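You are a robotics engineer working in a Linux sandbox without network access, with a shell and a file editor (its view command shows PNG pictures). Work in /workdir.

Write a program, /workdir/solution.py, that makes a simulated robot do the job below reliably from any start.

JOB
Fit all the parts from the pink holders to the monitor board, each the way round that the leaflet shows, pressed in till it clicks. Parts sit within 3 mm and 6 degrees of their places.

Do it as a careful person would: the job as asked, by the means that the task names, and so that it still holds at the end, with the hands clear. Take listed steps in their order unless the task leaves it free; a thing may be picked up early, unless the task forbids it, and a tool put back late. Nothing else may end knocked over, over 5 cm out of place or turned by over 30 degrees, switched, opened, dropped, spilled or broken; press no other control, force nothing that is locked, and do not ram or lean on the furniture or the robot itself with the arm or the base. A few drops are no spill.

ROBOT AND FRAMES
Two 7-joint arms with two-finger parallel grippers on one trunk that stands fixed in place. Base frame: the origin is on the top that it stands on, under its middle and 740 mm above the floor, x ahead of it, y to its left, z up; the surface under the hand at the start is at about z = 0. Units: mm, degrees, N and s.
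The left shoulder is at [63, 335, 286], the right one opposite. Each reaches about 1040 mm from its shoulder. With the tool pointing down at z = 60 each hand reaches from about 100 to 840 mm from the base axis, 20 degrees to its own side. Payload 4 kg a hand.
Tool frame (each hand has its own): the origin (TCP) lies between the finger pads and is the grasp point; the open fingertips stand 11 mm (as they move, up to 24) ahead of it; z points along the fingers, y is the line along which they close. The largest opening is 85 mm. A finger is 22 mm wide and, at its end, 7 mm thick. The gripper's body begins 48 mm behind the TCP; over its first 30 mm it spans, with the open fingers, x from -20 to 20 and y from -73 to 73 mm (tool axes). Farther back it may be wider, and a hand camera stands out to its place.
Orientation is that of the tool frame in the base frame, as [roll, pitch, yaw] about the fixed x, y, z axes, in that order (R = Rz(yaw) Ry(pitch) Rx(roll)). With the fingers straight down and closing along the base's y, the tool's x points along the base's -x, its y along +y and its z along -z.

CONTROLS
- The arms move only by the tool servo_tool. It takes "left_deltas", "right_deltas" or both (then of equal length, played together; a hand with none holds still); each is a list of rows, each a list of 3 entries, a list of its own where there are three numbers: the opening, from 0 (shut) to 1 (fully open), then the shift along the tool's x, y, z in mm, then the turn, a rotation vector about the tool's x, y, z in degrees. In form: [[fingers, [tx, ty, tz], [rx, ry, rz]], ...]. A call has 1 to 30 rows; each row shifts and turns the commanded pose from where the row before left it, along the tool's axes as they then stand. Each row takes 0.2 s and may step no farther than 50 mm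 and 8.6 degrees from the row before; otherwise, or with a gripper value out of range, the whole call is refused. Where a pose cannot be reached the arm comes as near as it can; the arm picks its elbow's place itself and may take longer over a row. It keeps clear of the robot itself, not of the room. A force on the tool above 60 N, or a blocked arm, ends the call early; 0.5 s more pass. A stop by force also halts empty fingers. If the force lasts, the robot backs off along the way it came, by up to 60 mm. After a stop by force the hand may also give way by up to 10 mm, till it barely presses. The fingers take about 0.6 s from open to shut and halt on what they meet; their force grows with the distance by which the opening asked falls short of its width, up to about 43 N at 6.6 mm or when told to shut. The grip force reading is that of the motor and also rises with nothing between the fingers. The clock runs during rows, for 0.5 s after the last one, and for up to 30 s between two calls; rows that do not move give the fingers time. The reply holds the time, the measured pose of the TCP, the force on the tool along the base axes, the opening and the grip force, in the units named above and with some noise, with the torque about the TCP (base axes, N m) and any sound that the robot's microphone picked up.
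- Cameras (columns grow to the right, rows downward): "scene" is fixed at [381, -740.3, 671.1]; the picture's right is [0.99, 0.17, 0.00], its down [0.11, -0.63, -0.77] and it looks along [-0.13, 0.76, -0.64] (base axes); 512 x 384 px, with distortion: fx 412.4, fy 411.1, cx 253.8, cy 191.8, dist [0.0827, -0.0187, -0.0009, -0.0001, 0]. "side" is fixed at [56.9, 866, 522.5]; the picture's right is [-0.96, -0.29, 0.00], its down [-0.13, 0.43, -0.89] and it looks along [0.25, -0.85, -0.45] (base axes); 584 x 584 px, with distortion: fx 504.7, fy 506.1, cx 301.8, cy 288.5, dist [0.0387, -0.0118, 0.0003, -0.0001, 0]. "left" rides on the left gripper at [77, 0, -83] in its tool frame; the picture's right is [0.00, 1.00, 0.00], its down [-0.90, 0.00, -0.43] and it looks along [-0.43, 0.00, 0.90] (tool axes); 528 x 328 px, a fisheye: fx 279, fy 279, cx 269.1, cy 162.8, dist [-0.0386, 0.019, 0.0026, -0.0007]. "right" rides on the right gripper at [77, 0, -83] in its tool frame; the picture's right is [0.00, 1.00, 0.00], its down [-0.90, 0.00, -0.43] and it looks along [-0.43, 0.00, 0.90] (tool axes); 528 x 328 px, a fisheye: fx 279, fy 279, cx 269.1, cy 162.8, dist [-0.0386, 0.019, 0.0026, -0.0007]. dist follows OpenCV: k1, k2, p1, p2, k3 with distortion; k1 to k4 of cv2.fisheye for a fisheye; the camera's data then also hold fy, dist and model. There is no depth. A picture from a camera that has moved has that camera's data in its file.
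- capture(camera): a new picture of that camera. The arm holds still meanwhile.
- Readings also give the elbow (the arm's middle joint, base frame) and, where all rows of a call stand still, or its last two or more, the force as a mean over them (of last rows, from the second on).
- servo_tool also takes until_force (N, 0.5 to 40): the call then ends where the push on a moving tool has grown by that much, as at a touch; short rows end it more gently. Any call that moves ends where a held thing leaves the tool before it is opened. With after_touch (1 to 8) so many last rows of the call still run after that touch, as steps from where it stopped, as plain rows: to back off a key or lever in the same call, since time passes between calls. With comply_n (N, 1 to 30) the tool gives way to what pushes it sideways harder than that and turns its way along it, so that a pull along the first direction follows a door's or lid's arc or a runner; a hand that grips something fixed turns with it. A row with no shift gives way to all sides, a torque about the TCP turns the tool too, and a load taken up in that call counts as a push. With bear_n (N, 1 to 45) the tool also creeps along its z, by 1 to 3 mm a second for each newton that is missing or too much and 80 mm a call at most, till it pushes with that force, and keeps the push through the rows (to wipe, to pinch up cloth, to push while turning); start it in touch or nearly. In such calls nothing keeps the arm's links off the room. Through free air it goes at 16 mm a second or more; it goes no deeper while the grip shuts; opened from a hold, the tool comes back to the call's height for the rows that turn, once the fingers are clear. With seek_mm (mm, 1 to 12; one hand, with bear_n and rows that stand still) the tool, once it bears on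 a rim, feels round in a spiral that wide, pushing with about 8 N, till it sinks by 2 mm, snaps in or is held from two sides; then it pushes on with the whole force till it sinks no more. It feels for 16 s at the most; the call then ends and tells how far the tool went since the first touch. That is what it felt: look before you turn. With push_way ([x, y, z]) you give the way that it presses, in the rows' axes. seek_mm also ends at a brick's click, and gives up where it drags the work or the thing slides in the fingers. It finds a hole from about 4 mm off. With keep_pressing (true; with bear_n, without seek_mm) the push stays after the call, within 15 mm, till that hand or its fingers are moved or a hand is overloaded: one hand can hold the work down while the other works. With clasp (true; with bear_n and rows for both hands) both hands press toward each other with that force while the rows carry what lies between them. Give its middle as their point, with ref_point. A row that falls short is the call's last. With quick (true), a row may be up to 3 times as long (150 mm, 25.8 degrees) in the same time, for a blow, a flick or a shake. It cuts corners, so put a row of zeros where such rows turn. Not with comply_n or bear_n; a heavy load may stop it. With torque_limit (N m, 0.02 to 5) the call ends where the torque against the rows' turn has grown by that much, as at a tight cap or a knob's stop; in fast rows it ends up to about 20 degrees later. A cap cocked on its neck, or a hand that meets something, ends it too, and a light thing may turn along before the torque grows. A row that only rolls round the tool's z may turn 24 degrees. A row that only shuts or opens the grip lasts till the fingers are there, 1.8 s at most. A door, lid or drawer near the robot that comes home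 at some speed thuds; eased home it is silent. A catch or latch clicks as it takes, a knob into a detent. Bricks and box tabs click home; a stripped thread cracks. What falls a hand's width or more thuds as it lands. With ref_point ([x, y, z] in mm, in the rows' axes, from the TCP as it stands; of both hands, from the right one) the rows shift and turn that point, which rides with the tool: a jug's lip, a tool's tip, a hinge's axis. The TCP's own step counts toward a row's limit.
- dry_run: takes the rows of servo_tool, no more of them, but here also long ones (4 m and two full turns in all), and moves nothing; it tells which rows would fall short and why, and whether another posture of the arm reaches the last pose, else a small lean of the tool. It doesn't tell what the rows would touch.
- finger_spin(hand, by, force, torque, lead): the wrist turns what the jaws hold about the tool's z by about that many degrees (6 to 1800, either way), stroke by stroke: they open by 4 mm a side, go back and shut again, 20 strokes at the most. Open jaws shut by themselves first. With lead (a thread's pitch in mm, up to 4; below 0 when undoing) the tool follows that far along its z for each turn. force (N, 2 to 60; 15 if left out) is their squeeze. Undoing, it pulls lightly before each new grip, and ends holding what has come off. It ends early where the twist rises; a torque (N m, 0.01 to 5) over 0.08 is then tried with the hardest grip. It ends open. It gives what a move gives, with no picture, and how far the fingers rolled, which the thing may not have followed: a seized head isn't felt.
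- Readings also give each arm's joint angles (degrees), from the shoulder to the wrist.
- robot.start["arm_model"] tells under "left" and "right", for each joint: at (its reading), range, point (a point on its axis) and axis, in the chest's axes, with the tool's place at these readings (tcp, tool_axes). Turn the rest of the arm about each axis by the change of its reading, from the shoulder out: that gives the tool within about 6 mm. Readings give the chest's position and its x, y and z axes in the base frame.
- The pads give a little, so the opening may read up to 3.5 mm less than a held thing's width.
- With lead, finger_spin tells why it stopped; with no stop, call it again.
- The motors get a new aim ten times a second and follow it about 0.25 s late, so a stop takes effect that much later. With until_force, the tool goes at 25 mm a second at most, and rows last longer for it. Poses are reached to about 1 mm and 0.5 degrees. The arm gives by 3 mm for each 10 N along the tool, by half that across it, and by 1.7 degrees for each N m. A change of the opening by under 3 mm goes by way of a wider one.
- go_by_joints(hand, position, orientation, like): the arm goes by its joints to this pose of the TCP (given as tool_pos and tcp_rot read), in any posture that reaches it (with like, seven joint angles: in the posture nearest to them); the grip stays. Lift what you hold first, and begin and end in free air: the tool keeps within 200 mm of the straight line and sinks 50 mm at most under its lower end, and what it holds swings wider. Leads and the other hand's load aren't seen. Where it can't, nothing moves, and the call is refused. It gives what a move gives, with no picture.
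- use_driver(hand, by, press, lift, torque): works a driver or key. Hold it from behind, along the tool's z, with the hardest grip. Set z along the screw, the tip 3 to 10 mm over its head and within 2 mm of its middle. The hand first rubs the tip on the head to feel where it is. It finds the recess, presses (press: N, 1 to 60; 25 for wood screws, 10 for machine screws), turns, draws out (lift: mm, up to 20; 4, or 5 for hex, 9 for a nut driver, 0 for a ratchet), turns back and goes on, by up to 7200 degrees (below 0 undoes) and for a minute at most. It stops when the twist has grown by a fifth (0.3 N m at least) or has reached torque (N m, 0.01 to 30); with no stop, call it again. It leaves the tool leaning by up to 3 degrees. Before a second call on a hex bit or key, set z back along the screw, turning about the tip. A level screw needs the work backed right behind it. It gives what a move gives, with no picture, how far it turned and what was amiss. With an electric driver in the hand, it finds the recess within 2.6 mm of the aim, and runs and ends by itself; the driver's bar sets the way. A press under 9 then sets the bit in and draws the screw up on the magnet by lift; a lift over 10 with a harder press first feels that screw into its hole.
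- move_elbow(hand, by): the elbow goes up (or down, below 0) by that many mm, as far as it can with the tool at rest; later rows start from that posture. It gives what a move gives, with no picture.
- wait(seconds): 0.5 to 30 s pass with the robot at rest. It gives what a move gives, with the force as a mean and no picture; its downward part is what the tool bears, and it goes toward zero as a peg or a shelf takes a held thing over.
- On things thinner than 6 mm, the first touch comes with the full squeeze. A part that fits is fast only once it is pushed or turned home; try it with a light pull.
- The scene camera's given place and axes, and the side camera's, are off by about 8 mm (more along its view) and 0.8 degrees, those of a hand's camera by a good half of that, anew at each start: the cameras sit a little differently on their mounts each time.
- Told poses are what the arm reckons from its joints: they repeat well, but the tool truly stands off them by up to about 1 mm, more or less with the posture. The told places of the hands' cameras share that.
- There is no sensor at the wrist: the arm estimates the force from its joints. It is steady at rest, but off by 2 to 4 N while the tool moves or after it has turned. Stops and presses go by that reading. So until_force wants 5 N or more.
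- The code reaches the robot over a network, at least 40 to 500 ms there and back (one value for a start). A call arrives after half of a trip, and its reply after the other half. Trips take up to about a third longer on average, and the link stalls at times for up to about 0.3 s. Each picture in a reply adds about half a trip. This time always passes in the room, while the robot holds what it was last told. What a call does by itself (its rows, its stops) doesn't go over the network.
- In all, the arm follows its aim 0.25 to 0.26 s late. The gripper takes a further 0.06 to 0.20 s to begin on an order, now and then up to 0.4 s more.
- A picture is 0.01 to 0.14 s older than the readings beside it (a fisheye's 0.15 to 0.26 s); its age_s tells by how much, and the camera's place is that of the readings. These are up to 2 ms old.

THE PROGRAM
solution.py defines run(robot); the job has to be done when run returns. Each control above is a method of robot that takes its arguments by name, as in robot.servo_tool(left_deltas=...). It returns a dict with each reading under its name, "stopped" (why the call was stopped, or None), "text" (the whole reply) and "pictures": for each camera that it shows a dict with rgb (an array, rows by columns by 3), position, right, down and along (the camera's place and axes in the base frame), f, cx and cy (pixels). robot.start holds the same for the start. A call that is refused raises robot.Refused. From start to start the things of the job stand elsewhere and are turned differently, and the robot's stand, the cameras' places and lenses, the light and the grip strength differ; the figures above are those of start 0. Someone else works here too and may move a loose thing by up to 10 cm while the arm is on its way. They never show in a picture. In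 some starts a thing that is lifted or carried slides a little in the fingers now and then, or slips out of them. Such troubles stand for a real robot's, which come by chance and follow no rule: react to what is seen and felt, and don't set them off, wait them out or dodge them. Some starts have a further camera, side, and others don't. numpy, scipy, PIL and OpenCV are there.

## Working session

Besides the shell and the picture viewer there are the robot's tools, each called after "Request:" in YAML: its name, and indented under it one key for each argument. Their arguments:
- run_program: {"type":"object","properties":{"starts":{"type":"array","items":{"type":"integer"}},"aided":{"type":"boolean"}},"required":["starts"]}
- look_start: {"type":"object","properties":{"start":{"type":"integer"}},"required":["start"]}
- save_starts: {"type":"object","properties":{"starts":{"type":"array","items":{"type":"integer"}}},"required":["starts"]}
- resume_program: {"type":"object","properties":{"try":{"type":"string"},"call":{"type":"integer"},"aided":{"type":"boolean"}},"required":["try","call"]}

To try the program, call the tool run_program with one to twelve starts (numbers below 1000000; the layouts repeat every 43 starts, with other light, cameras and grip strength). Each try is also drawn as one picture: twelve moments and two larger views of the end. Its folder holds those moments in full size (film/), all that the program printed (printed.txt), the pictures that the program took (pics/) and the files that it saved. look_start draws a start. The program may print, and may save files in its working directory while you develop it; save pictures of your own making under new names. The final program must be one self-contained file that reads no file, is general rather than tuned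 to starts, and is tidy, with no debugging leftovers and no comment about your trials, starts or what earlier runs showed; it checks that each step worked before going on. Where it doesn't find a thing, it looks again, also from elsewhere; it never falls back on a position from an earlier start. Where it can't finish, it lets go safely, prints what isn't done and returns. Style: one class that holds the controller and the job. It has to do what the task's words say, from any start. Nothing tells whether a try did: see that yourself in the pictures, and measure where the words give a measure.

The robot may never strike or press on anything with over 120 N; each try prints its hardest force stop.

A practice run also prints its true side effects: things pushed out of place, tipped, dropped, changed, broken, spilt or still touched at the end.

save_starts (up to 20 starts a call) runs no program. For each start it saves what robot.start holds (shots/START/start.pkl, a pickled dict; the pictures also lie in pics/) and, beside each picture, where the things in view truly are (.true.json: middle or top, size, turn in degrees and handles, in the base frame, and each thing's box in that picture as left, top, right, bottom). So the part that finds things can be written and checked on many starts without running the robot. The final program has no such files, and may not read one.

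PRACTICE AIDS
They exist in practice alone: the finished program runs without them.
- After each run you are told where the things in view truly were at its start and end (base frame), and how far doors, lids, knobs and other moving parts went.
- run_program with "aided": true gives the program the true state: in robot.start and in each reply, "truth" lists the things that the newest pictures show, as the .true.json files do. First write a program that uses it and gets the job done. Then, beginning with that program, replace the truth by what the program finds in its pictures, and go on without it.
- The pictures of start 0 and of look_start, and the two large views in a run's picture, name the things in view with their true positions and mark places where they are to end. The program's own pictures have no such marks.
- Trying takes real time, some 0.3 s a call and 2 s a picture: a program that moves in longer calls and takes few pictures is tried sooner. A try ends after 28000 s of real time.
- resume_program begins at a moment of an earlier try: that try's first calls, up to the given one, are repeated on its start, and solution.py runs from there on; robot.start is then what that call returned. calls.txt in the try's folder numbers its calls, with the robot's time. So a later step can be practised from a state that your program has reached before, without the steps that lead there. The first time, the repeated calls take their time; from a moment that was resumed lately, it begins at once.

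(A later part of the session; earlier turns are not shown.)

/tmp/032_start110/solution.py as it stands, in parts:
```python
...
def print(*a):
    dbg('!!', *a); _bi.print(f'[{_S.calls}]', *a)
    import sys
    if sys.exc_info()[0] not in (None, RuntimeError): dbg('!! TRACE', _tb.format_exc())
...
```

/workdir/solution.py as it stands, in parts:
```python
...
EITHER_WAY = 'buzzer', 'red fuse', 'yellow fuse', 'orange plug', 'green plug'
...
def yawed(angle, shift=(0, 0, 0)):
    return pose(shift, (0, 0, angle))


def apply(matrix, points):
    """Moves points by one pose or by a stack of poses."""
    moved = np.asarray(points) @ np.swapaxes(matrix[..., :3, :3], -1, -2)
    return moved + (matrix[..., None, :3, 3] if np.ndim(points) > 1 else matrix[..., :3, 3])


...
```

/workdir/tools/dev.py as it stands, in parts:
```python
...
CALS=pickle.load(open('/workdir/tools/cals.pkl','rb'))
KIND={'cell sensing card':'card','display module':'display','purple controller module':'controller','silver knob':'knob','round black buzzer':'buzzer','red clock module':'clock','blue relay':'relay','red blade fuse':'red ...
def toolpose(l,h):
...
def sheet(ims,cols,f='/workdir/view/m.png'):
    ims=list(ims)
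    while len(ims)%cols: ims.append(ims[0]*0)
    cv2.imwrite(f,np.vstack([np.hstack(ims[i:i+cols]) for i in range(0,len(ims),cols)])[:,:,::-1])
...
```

Request:
run_program:
  starts: [135,136,137,138,139,140,148,151,152,158,162,167]
  aided: false

```text
start 135: the program ran to its end; ended at 2448 s after 1007 calls; force stops 0; side effects: none; picture: runs/036_start135/film.png
truly, at the start (base frame, mm): cell sensing card middle [263.0, 292.0, 26.0], turned -86.0 degrees; cell sensing card middle [395.0, -267.0, 26.0], turned 90.0 degrees; cell sensing card middle [333.0, -267.0, 26.0], turned -90.0 degrees; purple controller module middle [413.0, 361.0, 9.0], turned -157.0 degrees; display module middle [166.0, 350.0, 12.0], turned 99.0 degrees; red clock module middle [435.0, -317.0, 8.0], turned 170.0 degrees; round black buzzer middle [224.0, 313.0, 16.0], turned -136.0 degrees; silver knob middle [106.0, -112.0, 9.0], turned -74.0 degrees; blue relay middle [239.0, 250.0, 22.0], turned 111.0 degrees; blue relay middle [389.0, -228.0, 13.0], turned 6.0 degrees; red blade fuse middle [157.0, 22.0, 2.0], turned -141.0 degrees; yellow blade fuse middle [421.0, -36.0, 2.0], turned -121.0 degrees; green terminal plug middle [126.0, -229.0, 12.0], turned 21.0 degrees; orange terminal plug middle [176.0, -18.0, 12.0], turned -116.0 degrees; monitor board leaflet middle [555.0, 6.0, 133.0], turned -90.0 degrees; door lever middle [722.0, 661.0, 281.0], turned to -0.0 degrees (shut 0.0, open 40.0)
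truly, at the end (base frame, mm): cell sensing card middle [284.0, 2.0, 36.0], turned -91.0 degrees; cell sensing card middle [312.0, 2.0, 36.0], turned -91.0 degrees; cell sensing card middle [256.0, 2.0, 36.0], turned -91.0 degrees; purple controller module middle [303.0, 77.0, 27.0], turned -91.0 degrees; display module middle [351.0, 65.0, 28.0], turned -91.0 degrees; red clock module middle [346.0, -85.0, 26.0], turned -91.0 degrees; round black buzzer middle [349.0, -41.0, 29.0], turned 89.0 degrees; silver knob middle [350.0, -1.0, 34.0], turned 93.0 degrees; blue relay middle [263.0, -48.0, 34.0], turned -91.0 degrees; blue relay middle [305.0, -48.0, 34.0], turned -92.0 degrees; red blade fuse middle [304.0, -87.0, 28.0], turned -91.0 degrees; yellow blade fuse middle [262.0, -87.0, 28.0], turned 89.0 degrees; green terminal plug middle [257.0, 94.0, 28.0], turned -91.0 degrees; orange terminal plug middle [256.0, 54.0, 28.0], turned 88.0 degrees; yellow banana plug middle [165.0, -517.0, 7.0], turned -90.0 degrees; blue banana plug middle [245.0, -510.0, 7.0], turned -90.0 degrees
truly, parts that move: door lever turns from 0 (shut) to 40 (open) degrees: -0 at the start, -0 to -0 on the way, -0 at the end
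card: it does not go in
card: the fingers missed it
card: it is not where it was
card: it slipped out of the fingers
card: the fingers cannot get at it
All parts are fitted.

start 136: the program ran to its end; ended at 1596 s after 711 calls; force stops 0; side effects: none; picture: runs/036_start136/film.png
truly, at the start (base frame, mm): cell sensing card middle [325.0, 277.0, 26.0], turned -90.0 degrees; cell sensing card middle [447.0, -282.0, 26.0], turned 87.0 degrees; cell sensing card middle [385.0, -279.0, 26.0], turned -93.0 degrees; purple controller module middle [474.0, 10.0, 9.0], turned -103.0 degrees; display module middle [110.0, 62.0, 10.0], turned 68.0 degrees; red clock module middle [95.0, -160.0, 8.0], turned 58.0 degrees; round black buzzer middle [199.0, 15.0, 11.0], turned -10.0 degrees; silver knob middle [162.0, -260.0, 9.0], turned 117.0 degrees; blue relay middle [450.0, 297.0, 22.0], turned -74.0 degrees; blue relay middle [127.0, -98.0, 17.0], turned 44.0 degrees; red blade fuse middle [528.0, 282.0, 2.0], turned -99.0 degrees; yellow blade fuse middle [213.0, -26.0, 2.0], turned -89.0 degrees; green terminal plug middle [203.0, -91.0, 12.0], turned -125.0 degrees; orange terminal plug middle [186.0, 107.0, 12.0], turned 77.0 degrees; pink parts holder middle [355.0, 237.0, 8.0], turned -90.0 degrees; monitor board leaflet middle [617.0, 12.0, 133.0], turned -90.0 degrees
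truly, at the end (base frame, mm): cell sensing card middle [333.0, 1.0, 36.0], turned -90.0 degrees; cell sensing card middle [361.0, 1.0, 36.0], turned -90.0 degrees; cell sensing card middle [305.0, 1.0, 36.0], turned -90.0 degrees; purple controller module middle [351.0, 77.0, 27.0], turned -90.0 degrees; display module middle [399.0, 65.0, 28.0], turned -90.0 degrees; red clock module middle [397.0, -85.0, 26.0], turned -90.0 degrees; round black buzzer middle [399.0, -41.0, 29.0], turned 90.0 degrees; silver knob middle [399.0, -1.0, 34.0], turned -96.0 degrees; blue relay middle [313.0, -49.0, 34.0], turned -91.0 degrees; blue relay middle [355.0, -49.0, 34.0], turned -90.0 degrees; red blade fuse middle [355.0, -88.0, 29.0], turned -90.0 degrees; yellow blade fuse middle [313.0, -88.0, 28.0], turned 90.0 degrees; green terminal plug middle [305.0, 93.0, 28.0], turned 90.0 degrees; orange terminal plug middle [305.0, 53.0, 28.0], turned -90.0 degrees; yellow banana plug middle [215.0, -516.0, 7.0], turned -90.0 degrees; red banana plug middle [255.0, -486.0, 7.0], turned -90.0 degrees
buzzer: it slipped out of the fingers
knob: it slipped out of the fingers
All parts are fitted.

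start 137: the program ran to its end; ended at 1736 s after 735 calls; force stops 0; side effects: none; picture: runs/036_start137/film.png
truly, at the start (base frame, mm): cell sensing card middle [325.0, 327.0, 26.0], turned -90.0 degrees; cell sensing card middle [399.0, -256.0, 26.0], turned 83.0 degrees; cell sensing card middle [338.0, -249.0, 26.0], turned -97.0 degrees; purple controller module middle [390.0, 420.0, 9.0], turned -13.0 degrees; display module middle [245.0, 375.0, 10.0], turned -141.0 degrees; red clock module middle [189.0, -149.0, 12.0], turned 130.0 degrees; round black buzzer middle [163.0, 291.0, 11.0], turned -121.0 degrees; silver knob middle [194.0, -52.0, 9.0], turned 29.0 degrees; blue relay middle [499.0, 344.0, 17.0], turned 1.0 degrees; blue relay middle [516.0, -208.0, 17.0], turned 21.0 degrees; red blade fuse middle [210.0, 132.0, 2.0], turned 7.0 degrees; yellow blade fuse middle [367.0, -176.0, 7.0], turned 108.0 degrees; green terminal plug middle [226.0, 9.0, 12.0], turned 57.0 degrees; orange terminal plug middle [389.0, 353.0, 17.0], turned 72.0 degrees; door lever middle [772.0, 712.0, 281.0], turned to -0.0 degrees (shut 0.0, open 40.0); monitor main board middle [355.0, 55.0, 19.0], turned -90.0 degrees
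truly, at the end (base frame, mm): cell sensing card middle [304.0, 50.0, 36.0], turned -90.0 degrees; cell sensing card middle [360.0, 51.0, 36.0], turned -90.0 degrees; cell sensing card middle [332.0, 51.0, 36.0], turned -90.0 degrees; purple controller module middle [350.0, 126.0, 27.0], turned -90.0 degrees; display module middle [398.0, 115.0, 28.0], turned -90.0 degrees; red clock module middle [397.0, -35.0, 26.0], turned -90.0 degrees; round black buzzer middle [399.0, 9.0, 29.0], turned 90.0 degrees; silver knob middle [398.0, 49.0, 34.0], turned -100.0 degrees; blue relay middle [313.0, 0.0, 34.0], turned -89.0 degrees; blue relay middle [355.0, 1.0, 34.0], turned -90.0 degrees; red blade fuse middle [355.0, -38.0, 28.0], turned -90.0 degrees; yellow blade fuse middle [313.0, -39.0, 28.0], turned -90.0 degrees; green terminal plug middle [304.0, 143.0, 28.0], turned 91.0 degrees; orange terminal plug middle [304.0, 102.0, 28.0], turned -89.0 degrees; yellow banana plug middle [215.0, -466.0, 7.0], turned -90.0 degrees; red banana plug middle [255.0, -436.0, 7.0], turned -90.0 degrees
truly, parts that move: door lever turns from 0 (shut) to 40 (open) degrees: -0 at the start, -0 to -0 on the way, -0 at the end
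red fuse: something is in the way
All parts are fitted.

start 138: the program ran to its end; ended at 1939 s after 867 calls; force stops 0; side effects: none; picture: runs/036_start138/film.png
truly, at the start (base frame, mm): cell sensing card middle [328.0, 320.0, 26.0], turned -88.0 degrees; cell sensing card middle [440.0, -214.0, 26.0], turned 92.0 degrees; cell sensing card middle [378.0, -217.0, 26.0], turned -88.0 degrees; purple controller module middle [167.0, 191.0, 9.0], turned -72.0 degrees; display module middle [534.0, 344.0, 10.0], turned -97.0 degrees; red clock module middle [269.0, -132.0, 13.0], turned 164.0 degrees; round black buzzer middle [218.0, -63.0, 11.0], turned 45.0 degrees; silver knob middle [420.0, -306.0, 9.0], turned 124.0 degrees; blue relay middle [167.0, 26.0, 17.0], turned 28.0 degrees; blue relay middle [153.0, -58.0, 17.0], turned -17.0 degrees; red blade fuse middle [220.0, -10.0, 2.0], turned -172.0 degrees; yellow blade fuse middle [225.0, 39.0, 2.0], turned 5.0 degrees; green terminal plug middle [221.0, 152.0, 12.0], turned -19.0 degrees; orange terminal plug middle [414.0, 315.0, 17.0], turned -27.0 degrees; pink parts holder middle [359.0, 281.0, 8.0], turned -88.0 degrees; monitor main board middle [355.0, 55.0, 19.0], turned -90.0 degrees
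truly, at the end (base frame, mm): cell sensing card middle [304.0, 50.0, 36.0], turned -90.0 degrees; cell sensing card middle [360.0, 51.0, 36.0], turned -90.0 degrees; cell sensing card middle [332.0, 51.0, 36.0], turned -90.0 degrees; purple controller module middle [350.0, 127.0, 27.0], turned -90.0 degrees; display module middle [398.0, 115.0, 28.0], turned -90.0 degrees; red clock module middle [397.0, -35.0, 26.0], turned -90.0 degrees; round black buzzer middle [399.0, 9.0, 29.0], turned 90.0 degrees; silver knob middle [398.0, 49.0, 34.0], turned 108.0 degrees; blue relay middle [313.0, 0.0, 34.0], turned -90.0 degrees; blue relay middle [355.0, 0.0, 34.0], turned -89.0 degrees; red blade fuse middle [355.0, -38.0, 28.0], turned -90.0 degrees; yellow blade fuse middle [313.0, -39.0, 28.0], turned 90.0 degrees; green terminal plug middle [304.0, 142.0, 28.0], turned 90.0 degrees; orange terminal plug middle [304.0, 102.0, 28.0], turned 91.0 degrees; yellow banana plug middle [215.0, -467.0, 7.0], turned -90.0 degrees; red banana plug middle [255.0, -437.0, 7.0], turned -90.0 degrees
truly, parts that move: door lever turns from 0 (shut) to 40 (open) degrees: -0 at the start, -0 to -0 on the way, -0 at the end
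display: it slipped out of the fingers
display: it is not where it was
display: the fingers cannot get at it
display: it is not where it was
All parts are fitted.

start 139: the program ran to its end; ended at 1428 s after 695 calls; force stops 0; side effects: none; picture: runs/036_start139/film.png
truly, at the start (base frame, mm): cell sensing card middle [314.0, 318.0, 26.0], turned -91.0 degrees; cell sensing card middle [445.0, -217.0, 26.0], turned 90.0 degrees; cell sensing card middle [383.0, -217.0, 26.0], turned -90.0 degrees; purple controller module middle [209.0, 246.0, 12.0], turned -175.0 degrees; display module middle [179.0, 382.0, 10.0], turned -176.0 degrees; red clock module middle [156.0, -204.0, 8.0], turned -52.0 degrees; round black buzzer middle [373.0, 392.0, 11.0], turned -179.0 degrees; silver knob middle [547.0, -278.0, 9.0], turned 27.0 degrees; blue relay middle [209.0, 6.0, 17.0], turned -28.0 degrees; blue relay middle [505.0, -232.0, 17.0], turned -65.0 degrees; red blade fuse middle [148.0, 148.0, 2.0], turned -93.0 degrees; yellow blade fuse middle [153.0, 12.0, 2.0], turned -81.0 degrees; green terminal plug middle [263.0, -318.0, 12.0], turned -47.0 degrees; orange terminal plug middle [413.0, 397.0, 12.0], turned 167.0 degrees; pink parts holder middle [343.0, 277.0, 8.0], turned -91.0 degrees; monitor board leaflet middle [617.0, 55.0, 133.0], turned -90.0 degrees
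truly, at the end (base frame, mm): cell sensing card middle [305.0, 51.0, 36.0], turned -90.0 degrees; cell sensing card middle [361.0, 51.0, 36.0], turned -90.0 degrees; cell sensing card middle [333.0, 51.0, 36.0], turned -90.0 degrees; purple controller module middle [351.0, 127.0, 27.0], turned -90.0 degrees; display module middle [399.0, 115.0, 28.0], turned -90.0 degrees; red clock module middle [397.0, -35.0, 26.0], turned -90.0 degrees; round black buzzer middle [399.0, 9.0, 29.0], turned 90.0 degrees; silver knob middle [399.0, 49.0, 34.0], turned -134.0 degrees; blue relay middle [313.0, 1.0, 34.0], turned -89.0 degrees; blue relay middle [355.0, 1.0, 34.0], turned -91.0 degrees; red blade fuse middle [355.0, -38.0, 28.0], turned -90.0 degrees; yellow blade fuse middle [313.0, -38.0, 28.0], turned -90.0 degrees; green terminal plug middle [305.0, 143.0, 28.0], turned 90.0 degrees; orange terminal plug middle [305.0, 103.0, 28.0], turned -90.0 degrees; yellow banana plug middle [215.0, -466.0, 7.0], turned -90.0 degrees; red banana plug middle [255.0, -436.0, 7.0], turned -90.0 degrees
card: it slipped out of the fingers
All parts are fitted.

start 140: the program ran to its end; ended at 1622 s after 705 calls; force stops 0; side effects: none; picture: runs/036_start140/film.png
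truly, at the start (base frame, mm): cell sensing card middle [275.0, 277.0, 26.0], turned -90.0 degrees; cell sensing card middle [395.0, -267.0, 26.0], turned 90.0 degrees; cell sensing card middle [333.0, -267.0, 26.0], turned -90.0 degrees; purple controller module middle [18.0, 173.0, 9.0], turned 20.0 degrees; display module middle [332.0, 367.0, 10.0], turned -156.0 degrees; red clock module middle [525.0, -315.0, 8.0], turned 151.0 degrees; round black buzzer middle [377.0, 305.0, 16.0], turned 145.0 degrees; silver knob middle [159.0, 116.0, 9.0], turned 37.0 degrees; blue relay middle [481.0, 310.0, 17.0], turned 58.0 degrees; blue relay middle [333.0, -135.0, 10.0], turned -159.0 degrees; red blade fuse middle [189.0, 336.0, 2.0], turned -22.0 degrees; yellow blade fuse middle [121.0, -223.0, 2.0], turned 170.0 degrees; green terminal plug middle [149.0, -4.0, 12.0], turned -98.0 degrees; orange terminal plug middle [186.0, 31.0, 12.0], turned -60.0 degrees; door lever middle [722.0, 661.0, 281.0], turned to -0.0 degrees (shut 0.0, open 40.0); monitor board leaflet middle [565.0, 24.0, 133.0], turned -90.0 degrees
truly, at the end (base frame, mm): cell sensing card middle [283.0, 1.0, 36.0], turned -90.0 degrees; cell sensing card middle [311.0, 1.0, 36.0], turned -90.0 degrees; cell sensing card middle [255.0, 1.0, 36.0], turned -90.0 degrees; purple controller module middle [301.0, 77.0, 27.0], turned -90.0 degrees; display module middle [349.0, 65.0, 28.0], turned -90.0 degrees; red clock module middle [347.0, -85.0, 26.0], turned -90.0 degrees; round black buzzer middle [349.0, -41.0, 29.0], turned 90.0 degrees; silver knob middle [349.0, -1.0, 34.0], turned -17.0 degrees; blue relay middle [263.0, -49.0, 34.0], turned -89.0 degrees; blue relay middle [305.0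, -49.0, 34.0], turned -90.0 degrees; red blade fuse middle [305.0, -88.0, 28.0], turned -90.0 degrees; yellow blade fuse middle [263.0, -88.0, 28.0], turned 90.0 degrees; green terminal plug middle [255.0, 93.0, 28.0], turned -90.0 degrees; orange terminal plug middle [255.0, 53.0, 28.0], turned 90.0 degrees; yellow banana plug middle [165.0, -517.0, 7.0], turned -90.0 degrees; blue banana plug middle [245.0, -510.0, 7.0], turned -90.0 degrees
truly, parts that move: door lever turns from 0 (shut) to 40 (open) degrees: -0 at the start, -0 to -0 on the way, -0 at the end
relay: the hand has no room to put it there
All parts are fitted.

start 148: the program ran to its end; ended at 1423 s after 667 calls; force stops 0; side effects: none; picture: runs/036_start148/film.png
truly, at the start (base frame, mm): cell sensing card middle [333.0, 270.0, 26.0], turned -87.0 degrees; cell sensing card middle [446.0, -266.0, 26.0], turned 89.0 degrees; cell sensing card middle [384.0, -265.0, 26.0], turned -91.0 degrees; purple controller module middle [236.0, 318.0, 12.0], turned 104.0 degrees; display module middle [443.0, 371.0, 10.0], turned 0.0 degrees; red clock module middle [187.0, 86.0, 8.0], turned 34.0 degrees; round black buzzer middle [269.0, 374.0, 11.0], turned -177.0 degrees; silver knob middle [546.0, -347.0, 9.0], turned 165.0 degrees; blue relay middle [149.0, 179.0, 17.0], turned 173.0 degrees; blue relay middle [210.0, -108.0, 17.0], turned -156.0 degrees; red blade fuse middle [190.0, 146.0, 2.0], turned -11.0 degrees; yellow blade fuse middle [200.0, -174.0, 2.0], turned 5.0 degrees; green terminal plug middle [306.0, -229.0, 17.0], turned 60.0 degrees; orange terminal plug middle [489.0, 95.0, 12.0], turned -169.0 degrees; monitor main board middle [355.0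, 5.0, 19.0], turned -90.0 degrees; monitor board leaflet middle [617.0, 5.0, 133.0], turned -90.0 degrees
truly, at the end (base frame, mm): cell sensing card middle [304.0, 3.0, 36.0], turned -91.0 degrees; cell sensing card middle [360.0, 2.0, 36.0], turned -91.0 degrees; cell sensing card middle [332.0, 3.0, 36.0], turned -91.0 degrees; purple controller module middle [351.0, 78.0, 27.0], turned -91.0 degrees; display module middle [399.0, 65.0, 28.0], turned -91.0 degrees; red clock module middle [395.0, -84.0, 26.0], turned -91.0 degrees; round black buzzer middle [398.0, -40.0, 29.0], turned -91.0 degrees; silver knob middle [398.0, 0.0, 34.0], turned 127.0 degrees; blue relay middle [312.0, -48.0, 34.0], turned -91.0 degrees; blue relay middle [354.0, -48.0, 34.0], turned -91.0 degrees; red blade fuse middle [353.0, -88.0, 28.0], turned 89.0 degrees; yellow blade fuse middle [311.0, -87.0, 28.0], turned 89.0 degrees; green terminal plug middle [305.0, 94.0, 28.0], turned 89.0 degrees; orange terminal plug middle [305.0, 54.0, 28.0], turned 90.0 degrees; yellow banana plug middle [215.0, -516.0, 7.0], turned -90.0 degrees; red banana plug middle [255.0, -486.0, 7.0], turned -90.0 degrees
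All parts are fitted.

start 151: the program ran to its end; ended at 1969 s after 814 calls; force stops 0; side effects: none; picture: runs/036_start151/film.png
truly, at the start (base frame, mm): cell sensing card middle [336.0, 316.0, 26.0], turned -92.0 degrees; cell sensing card middle [445.0, -217.0, 26.0], turned 90.0 degrees; cell sensing card middle [383.0, -217.0, 26.0], turned -90.0 degrees; purple controller module middle [206.0, 402.0, 9.0], turned 82.0 degrees; display module middle [452.0, 402.0, 10.0], turned 180.0 degrees; red clock module middle [206.0, 39.0, 8.0], turned 26.0 degrees; round black buzzer middle [480.0, 256.0, 16.0], turned -68.0 degrees; silver knob middle [371.0, -93.0, 11.0], turned 169.0 degrees; blue relay middle [332.0, 435.0, 17.0], turned -165.0 degrees; blue relay middle [622.0, -190.0, 17.0], turned -55.0 degrees; red blade fuse middle [157.0, 338.0, 2.0], turned -6.0 degrees; yellow blade fuse middle [467.0, -288.0, 2.0], turned -61.0 degrees; green terminal plug middle [311.0, -83.0, 6.0], turned -176.0 degrees; orange terminal plug middle [473.0, 121.0, 12.0], turned -156.0 degrees; monitor board leaflet middle [611.0, 67.0, 133.0], turned -90.0 degrees; pink parts holder middle [355.0, -177.0, 8.0], turned -90.0 degrees
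truly, at the end (base frame, mm): cell sensing card middle [305.0, 51.0, 36.0], turned -90.0 degrees; cell sensing card middle [361.0, 51.0, 36.0], turned -90.0 degrees; cell sensing card middle [333.0, 51.0, 36.0], turned -90.0 degrees; purple controller module middle [351.0, 127.0, 27.0], turned -90.0 degrees; display module middle [399.0, 115.0, 28.0], turned -90.0 degrees; red clock module middle [397.0, -35.0, 26.0], turned -90.0 degrees; round black buzzer middle [399.0, 9.0, 29.0], turned 90.0 degrees; silver knob middle [399.0, 49.0, 34.0], turned -66.0 degrees; blue relay middle [313.0, 1.0, 34.0], turned -90.0 degrees; blue relay middle [355.0, 2.0, 34.0], turned -90.0 degrees; red blade fuse middle [355.0, -38.0, 28.0], turned -90.0 degrees; yellow blade fuse middle [313.0, -38.0, 28.0], turned 90.0 degrees; green terminal plug middle [305.0, 143.0, 29.0], turned -90.0 degrees; orange terminal plug middle [305.0, 103.0, 28.0], turned 90.0 degrees; yellow banana plug middle [215.0, -466.0, 7.0], turned -90.0 degrees; red banana plug middle [255.0, -436.0, 7.0], turned -90.0 degrees
controller: it has slid too far between the fingers
relay: it slipped out of the fingers
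All parts are fitted.

start 152: the program ran to its end; ended at 2063 s after 961 calls; force stops 0; side effects: none; picture: runs/036_start152/film.png
truly, at the start (base frame, mm): cell sensing card middle [266.0, 370.0, 26.0], turned -91.0 degrees; cell sensing card middle [360.0, -157.0, 26.0], turned 103.0 degrees; cell sensing card middle [299.0, -172.0, 26.0], turned -77.0 degrees; purple controller module middle [503.0, 380.0, 9.0], turned -86.0 degrees; display module middle [327.0, 369.0, 15.0], turned 125.0 degrees; red clock module middle [226.0, -215.0, 13.0], turned -21.0 degrees; round black buzzer middle [235.0, 286.0, 16.0], turned -97.0 degrees; silver knob middle [125.0, 118.0, 9.0], turned -111.0 degrees; blue relay middle [424.0, 110.0, 17.0], turned 0.0 degrees; blue relay middle [134.0, 52.0, 17.0], turned 69.0 degrees; red blade fuse middle [237.0, 453.0, 2.0], turned 47.0 degrees; yellow blade fuse middle [452.0, -248.0, 2.0], turned 91.0 degrees; green terminal plug middle [426.0, 2.0, 12.0], turned -34.0 degrees; orange terminal plug middle [109.0, 452.0, 12.0], turned 172.0 degrees; monitor board leaflet middle [567.0, 105.0, 133.0], turned -90.0 degrees; monitor main board middle [305.0, 105.0, 19.0], turned -90.0 degrees
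truly, at the end (base frame, mm): cell sensing card middle [311.0, 101.0, 36.0], turned -90.0 degrees; cell sensing card middle [283.0, 101.0, 36.0], turned -90.0 degrees; cell sensing card middle [255.0, 100.0, 36.0], turned -90.0 degrees; purple controller module middle [301.0, 176.0, 27.0], turned -90.0 degrees; display module middle [349.0, 165.0, 28.0], turned -90.0 degrees; red clock module middle [347.0, 14.0, 26.0], turned -90.0 degrees; round black buzzer middle [349.0, 58.0, 29.0], turned 90.0 degrees; silver knob middle [349.0, 99.0, 34.0], turned -42.0 degrees; blue relay middle [263.0, 51.0, 34.0], turned -91.0 degrees; blue relay middle [305.0, 51.0, 34.0], turned -90.0 degrees; red blade fuse middle [305.0, 11.0, 28.0], turned -90.0 degrees; yellow blade fuse middle [263.0, 12.0, 28.0], turned 90.0 degrees; green terminal plug middle [255.0, 193.0, 28.0], turned -90.0 degrees; orange terminal plug middle [255.0, 152.0, 28.0], turned 90.0 degrees; yellow banana plug middle [165.0, -416.0, 7.0], turned -90.0 degrees; cell test jig middle [392.0, -625.0, 29.0], turned -90.0 degrees
card: it does not show clearly between the fingers
card: it does not go in
putting a part aside: the hand has no room to put it there
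card: it is in its socket but has not clicked
card: it is not where it was
card: the arm finds no way
orange plug: the arm finds no way
All parts are fitted.

start 158: the program ran to its end; ended at 1595 s after 742 calls; force stops 0; side effects: none; picture: runs/036_start158/film.png
truly, at the start (base frame, mm): cell sensing card middle [340.0, 267.0, 26.0], turned -89.0 degrees; cell sensing card middle [439.0, -264.0, 26.0], turned 94.0 degrees; cell sensing card middle [377.0, -268.0, 26.0], turned -86.0 degrees; purple controller module middle [169.0, 242.0, 9.0], turned -152.0 degrees; display module middle [369.0, 364.0, 10.0], turned -19.0 degrees; red clock module middle [310.0, -385.0, 8.0], turned 91.0 degrees; round black buzzer middle [313.0, 219.0, 16.0], turned -172.0 degrees; silver knob middle [199.0, -65.0, 9.0], turned -126.0 degrees; blue relay middle [480.0, 327.0, 8.0], turned 27.0 degrees; blue relay middle [254.0, -177.0, 22.0], turned -112.0 degrees; red blade fuse middle [93.0, 221.0, 2.0], turned 103.0 degrees; yellow blade fuse middle [408.0, -203.0, 7.0], turned 11.0 degrees; green terminal plug middle [403.0, -155.0, 11.0], turned -132.0 degrees; orange terminal plug middle [481.0, 55.0, 12.0], turned -22.0 degrees; monitor board leaflet middle [617.0, 5.0, 133.0], turned -90.0 degrees; pink parts holder middle [371.0, 227.0, 8.0], turned -89.0 degrees
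truly, at the end (base frame, mm): cell sensing card middle [305.0, 1.0, 36.0], turned -90.0 degrees; cell sensing card middle [361.0, 1.0, 36.0], turned -90.0 degrees; cell sensing card middle [333.0, 1.0, 36.0], turned -90.0 degrees; purple controller module middle [351.0, 77.0, 27.0], turned -90.0 degrees; display module middle [399.0, 65.0, 28.0], turned -90.0 degrees; red clock module middle [397.0, -85.0, 26.0], turned -90.0 degrees; round black buzzer middle [399.0, -41.0, 29.0], turned -90.0 degrees; silver knob middle [399.0, -1.0, 34.0], turned 115.0 degrees; blue relay middle [355.0, -49.0, 34.0], turned -89.0 degrees; blue relay middle [313.0, -49.0, 34.0], turned -91.0 degrees; red blade fuse middle [355.0, -88.0, 28.0], turned -90.0 degrees; yellow blade fuse middle [313.0, -88.0, 28.0], turned -90.0 degrees; green terminal plug middle [305.0, 93.0, 28.0], turned -90.0 degrees; orange terminal plug middle [305.0, 53.0, 28.0], turned 93.0 degrees; yellow banana plug middle [215.0, -517.0, 7.0], turned -90.0 degrees; red banana plug middle [255.0, -487.0, 7.0], turned -90.0 degrees
orange plug: the fingers missed it
orange plug: it is not where it was
All parts are fitted.

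start 162: the program ran to its end; ended at 1620 s after 678 calls; force stops 0; side effects: none; picture: runs/036_start162/film.png
truly, at the start (base frame, mm): cell sensing card middle [325.0, 277.0, 26.0], turned -90.0 degrees; cell sensing card middle [445.0, -267.0, 26.0], turned 90.0 degrees; cell sensing card middle [383.0, -267.0, 26.0], turned -90.0 degrees; purple controller module middle [595.0, 292.0, 9.0], turned 154.0 degrees; display module middle [134.0, 193.0, 10.0], turned 113.0 degrees; red clock module middle [412.0, -145.0, 12.0], turned 13.0 degrees; round black buzzer middle [164.0, 28.0, 11.0], turned 75.0 degrees; silver knob middle [148.0, -86.0, 9.0], turned 89.0 degrees; blue relay middle [226.0, -44.0, 17.0], turned -46.0 degrees; blue relay middle [295.0, -144.0, 17.0], turned 167.0 degrees; red blade fuse middle [398.0, 217.0, 7.0], turned -54.0 degrees; yellow blade fuse middle [243.0, 109.0, 2.0], turned -91.0 degrees; green terminal plug middle [198.0, -272.0, 12.0], turned 81.0 degrees; orange terminal plug middle [276.0, 238.0, 17.0], turned -34.0 degrees; monitor board leaflet middle [608.0, 32.0, 133.0], turned -90.0 degrees; pink parts holder middle [355.0, 237.0, 8.0], turned -90.0 degrees
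truly, at the end (base frame, mm): cell sensing card middle [304.0, 2.0, 36.0], turned -91.0 degrees; cell sensing card middle [360.0, 1.0, 36.0], turned -91.0 degrees; cell sensing card middle [332.0, 1.0, 36.0], turned -91.0 degrees; purple controller module middle [351.0, 77.0, 27.0], turned -91.0 degrees; display module middle [399.0, 65.0, 28.0], turned -91.0 degrees; red clock module middle [395.0, -85.0, 27.0], turned -91.0 degrees; round black buzzer middle [398.0, -41.0, 29.0], turned 89.0 degrees; silver knob middle [398.0, -1.0, 34.0], turned -35.0 degrees; blue relay middle [353.0, -49.0, 34.0], turned -90.0 degrees; blue relay middle [311.0, -48.0, 34.0], turned -90.0 degrees; red blade fuse middle [353.0, -88.0, 28.0], turned -91.0 degrees; yellow blade fuse middle [311.0, -87.0, 28.0], turned -91.0 degrees; green terminal plug middle [305.0, 93.0, 28.0], turned 90.0 degrees; orange terminal plug middle [304.0, 54.0, 28.0], turned -91.0 degrees; yellow banana plug middle [215.0, -516.0, 7.0], turned -90.0 degrees; red banana plug middle [255.0, -486.0, 7.0], turned -90.0 degrees
All parts are fitted.

start 167: the program ran to its end; ended at 1516 s after 716 calls; force stops 0; side effects: none; picture: runs/036_start167/film.png
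truly, at the start (base frame, mm): cell sensing card middle [325.0, 327.0, 26.0], turned -90.0 degrees; cell sensing card middle [445.0, -217.0, 26.0], turned 90.0 degrees; cell sensing card middle [383.0, -217.0, 26.0], turned -90.0 degrees; purple controller module middle [483.0, 205.0, 9.0], turned -16.0 degrees; display module middle [123.0, 73.0, 10.0], turned 102.0 degrees; red clock module middle [344.0, -314.0, 8.0], turned 74.0 degrees; round black buzzer middle [232.0, 172.0, 11.0], turned -16.0 degrees; silver knob middle [414.0, -167.0, 14.0], turned -35.0 degrees; blue relay middle [224.0, 415.0, 17.0], turned 96.0 degrees; blue relay middle [287.0, -135.0, 22.0], turned 142.0 degrees; red blade fuse middle [213.0, 43.0, 2.0], turned 84.0 degrees; yellow blade fuse middle [372.0, -110.0, 7.0], turned -70.0 degrees; green terminal plug middle [140.0, -59.0, 12.0], turned -107.0 degrees; orange terminal plug middle [203.0, -36.0, 12.0], turned 55.0 degrees; pink parts holder middle [355.0, 287.0, 8.0], turned -90.0 degrees; monitor main board middle [355.0, 55.0, 19.0], turned -90.0 degrees
truly, at the end (base frame, mm): cell sensing card middle [305.0, 51.0, 36.0], turned -90.0 degrees; cell sensing card middle [361.0, 51.0, 36.0], turned -90.0 degrees; cell sensing card middle [333.0, 51.0, 36.0], turned -90.0 degrees; purple controller module middle [351.0, 127.0, 27.0], turned -90.0 degrees; display module middle [399.0, 115.0, 28.0], turned -90.0 degrees; red clock module middle [397.0, -35.0, 26.0], turned -90.0 degrees; round black buzzer middle [399.0, 9.0, 29.0], turned 90.0 degrees; silver knob middle [399.0, 49.0, 34.0], turned 176.0 degrees; blue relay middle [355.0, 1.0, 34.0], turned -90.0 degrees; blue relay middle [313.0, 1.0, 34.0], turned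 -91.0 degrees; red blade fuse middle [355.0, -38.0, 28.0], turned -90.0 degrees; yellow blade fuse middle [313.0, -38.0, 28.0], turned -90.0 degrees; green terminal plug middle [305.0, 143.0, 28.0], turned -90.0 degrees; orange terminal plug middle [305.0, 103.0, 28.0], turned 90.0 degrees; yellow banana plug middle [215.0, -466.0, 7.0], turned -90.0 degrees; red banana plug middle [255.0, -436.0, 7.0], turned -90.0 degrees
relay: it does not show clearly between the fingers
All parts are fitted.
```

```bash
cd /workdir && cat > x/end036.py <<'E'
from dev import *
D={135:"284 2 36 -91;312 2 36 -91;256 2 36 -91;303 77 27 -91;351 65 28 -91;346 -85 26 -91;349 -41 29 89;350 -1 34 93;263 -48 34 -91;305 -48 34 -92;304 -87 28 -91;262 -87 28 89;257 94 28 -91;256 54 28 88",
136:"333 1 36 -90;361 1 36 -90;305 1 36 -90;351 77 27 -90;399 65 28 -90;397 -85 26 -90;399 -41 29 90;399 -1 34 -96;313 -49 34 -91;355 -49 34 -90;355 -88 29 -90;313 -88 28 90;305 93 28 90;305 53 28 -90",
137:"304 50 36 -90;360 51 36 -90;332 51 36 -90;350 126 27 -90;398 115 28 -90;397 -35 26 -90;399 9 29 90;398 49 34 -100;313 0 34 -89;355 1 34 -90;355 -38 28 -90;313 -39 28 -90;304 143 28 91;304 102 28 -89",
138:"304 50 36 -90;360 51 36 -90;332 51 36 -90;350 127 27 -90;398 115 28 -90;397 -35 26 -90;399 9 29 90;398 49 34 108;313 0 34 -90;355 0 34 -89;355 -38 28 -90;313 -39 28 90;304 142 28 90;304 102 28 91",
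139:"305 51 36 -90;361 51 36 -90;333 51 36 -90;351 127 27 -90;399 115 28 -90;397 -35 26 -90;399 9 29 90;399 49 34 -134;313 1 34 -89;355 1 34 -91;355 -38 28 -90;313 -38 28 -90;305 143 28 90;305 103 28 -90",
140:"283 1 36 -90;311 1 36 -90;255 1 36 -90;301 77 27 -90;349 65 28 -90;347 -85 26 -90;349 -41 29 90;349 -1 34 -17;263 -49 34 -89;305 -49 34 -90;305 -88 28 -90;263 -88 28 90;255 93 28 -90;255 53 28 90",
148:"304 3 36 -91;360 2 36 -91;332 3 36 -91;351 78 27 -91;399 65 28 -91;395 -84 26 -91;398 -40 29 -91;398 0 34 127;312 -48 34 -91;354 -48 34 -91;353 -88 28 89;311 -87 28 89;305 94 28 89;305 54 28 90",
151:"305 51 36 -90;361 51 36 -90;333 51 36 -90;351 127 27 -90;399 115 28 -90;397 -35 26 -90;399 9 29 90;399 49 34 -66;313 1 34 -90;355 2 34 -90;355 -38 28 -90;313 -38 28 90;305 143 29 -90;305 103 28 90",
152:"311 101 36 -90;283 101 36 -90;255 100 36 -90;301 176 27 -90;349 165 28 -90;347 14 26 -90;349 58 29 90;349 99 34 -42;263 51 34 -91;305 51 34 -90;305 11 28 -90;263 12 28 90;255 193 28 -90;255 152 28 90",
158:"305 1 36 -90;361 1 36 -90;333 1 36 -90;351 77 27 -90;399 65 28 -90;397 -85 26 -90;399 -41 29 -90;399 -1 34 115;355 -49 34 -89;313 -49 34 -91;355 -88 28 -90;313 -88 28 -90;305 93 28 -90;305 53 28 93",
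162:"304 2 36 -91;360 1 36 -91;332 1 36 -91;351 77 27 -91;399 65 28 -91;395 -85 27 -91;398 -41 29 89;398 -1 34 -35;353 -49 34 -90;311 -48 34 -90;353 -88 28 -91;311 -87 28 -91;305 93 28 90;304 54 28 -91",
167:"305 51 36 -90;361 51 36 -90;333 51 36 -90;351 127 27 -90;399 115 28 -90;397 -35 26 -90;399 9 29 90;399 49 34 176;355 1 34 -90;313 1 34 -91;355 -38 28 -90;313 -38 28 -90;305 143 28 -90;305 103 28 90"}
K=['card']*3+['controller','display','clock','buzzer','knob','relay','relay','red fuse','yellow fuse','green plug','orange plug']
SEAT=np.array([(361,51,36),(333,51,36),(305,51,36),(351,127,27),(399,115,28),(397,-35,26),(399,9,29),(399,49,34),(355,1,34),(313,1,34),(355,-38,28),(313,-38,28),(305,143,28),(305,103,28)],float)
for s,t in D.items():
    A=np.array([r.split() for r in t.split(';')],float); A[:3]=A[:3][np.argsort(-A[:3,0])]; A[8:10]=A[8:10][np.argsort(-A[8:10,0])]
    f=lambda x:(apply(yawed(x[2],(x[0],x[1],0)),SEAT-(355,55,0))-A[:,:3])
    x=least_squares(lambda x:f(x).ravel(),[355,55,0]).x
    turn=[0 if k=='knob' else abs((a+90-x[2]+(p:=90 if k in EITHER_WAY else 180))%(2*p)-p) for k,a in zip(K,A[:,3])]
    print(s,'max shift %.1f mm, max turn %.1f deg'%(np.linalg.norm(f(x),axis=1).max(),max(turn)))
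ims=[]
for s in D:
    fs=sorted(glob.glob(f'/workdir/runs/036_start{s}/pics/*.png'),key=lambda f:int(f.split('/')[-1].split('_')[0]))
    im=cv2.resize(cv2.imread(fs[-1])[30:300,100:440,::-1],None,fx=1.15,fy=1.15,interpolation=cv2.INTER_CUBIC); cv2.putText(im,str(s),(3,16),0,.6,(255,255,0),2); ims.append(im)
sheet(ims,4)
E
tools/py x/end036.py; cat runs/036*/printed.txt | grep -c slipped; cat runs/034*/printed.txt | grep -c slipped; grep -l slipped runs/036*/printed.txt runs/034*/printed.txt | wc -l; cmp solution.py runs/036_start135/solution.py && echo same
```

```text
135 max shift 0.6 mm, max turn 1.1 deg
136 max shift 1.0 mm, max turn 1.0 deg
137 max shift 0.8 mm, max turn 0.6 deg
138 max shift 0.7 mm, max turn 0.5 deg
139 max shift 0.0 mm, max turn 1.0 deg
140 max shift 0.0 mm, max turn 1.0 deg
148 max shift 1.0 mm, max turn 0.6 deg
151 max shift 1.0 mm, max turn 0.0 deg
152 max shift 0.6 mm, max turn 1.0 deg
158 max shift 0.0 mm, max turn 3.0 deg
162 max shift 1.0 mm, max turn 0.6 deg
167 max shift 0.0 mm, max turn 1.0 deg
6
10
11
same
```

View /workdir/view/m.png

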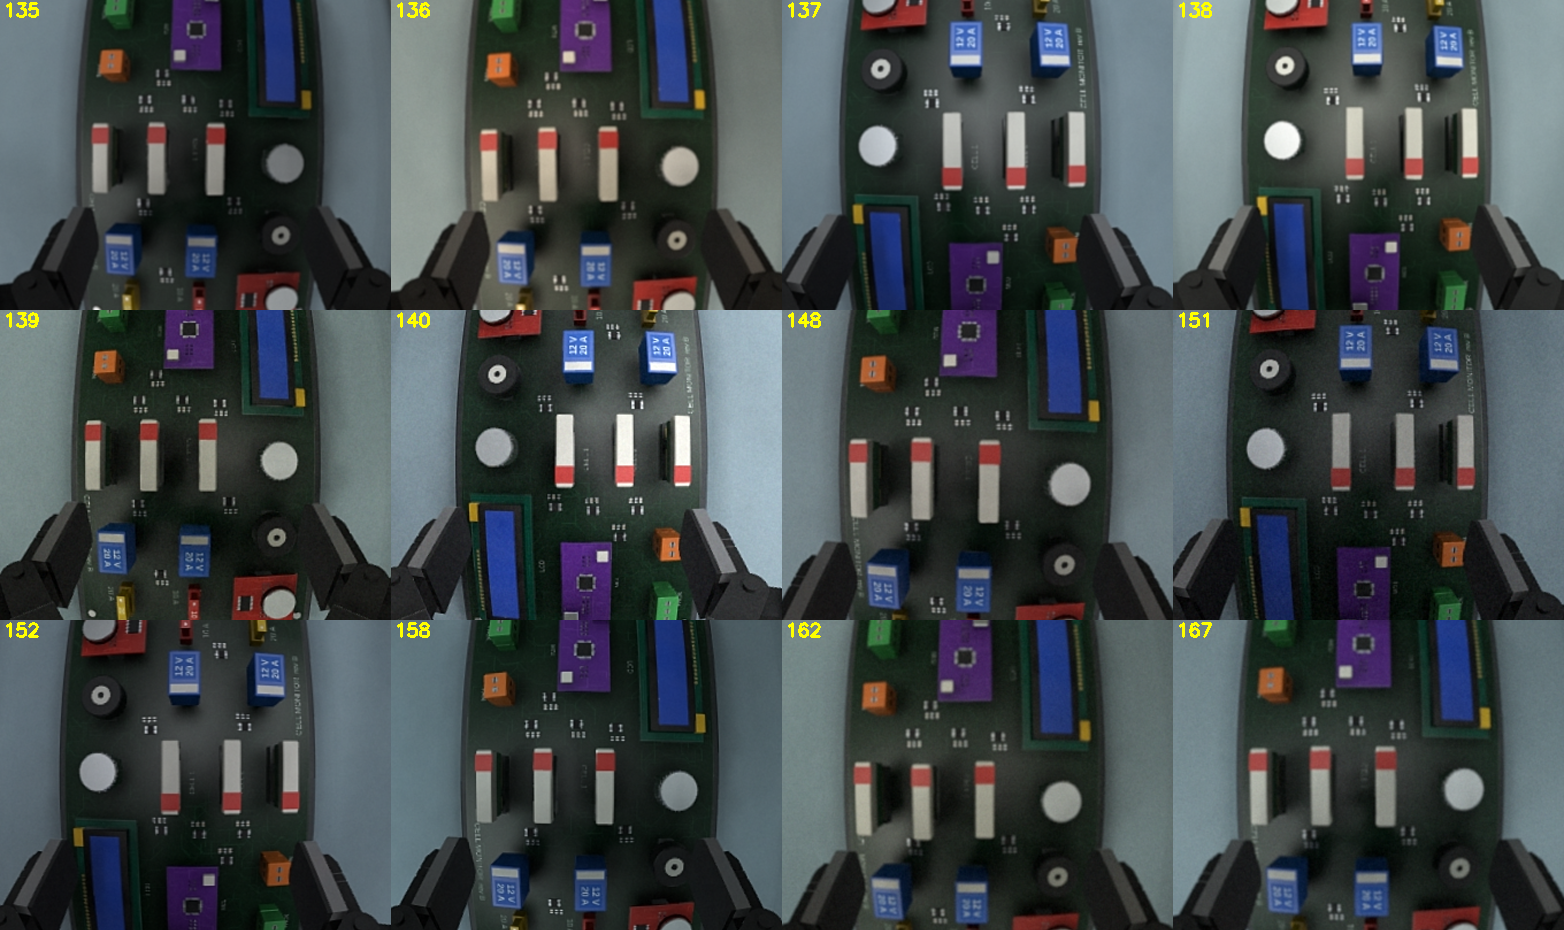

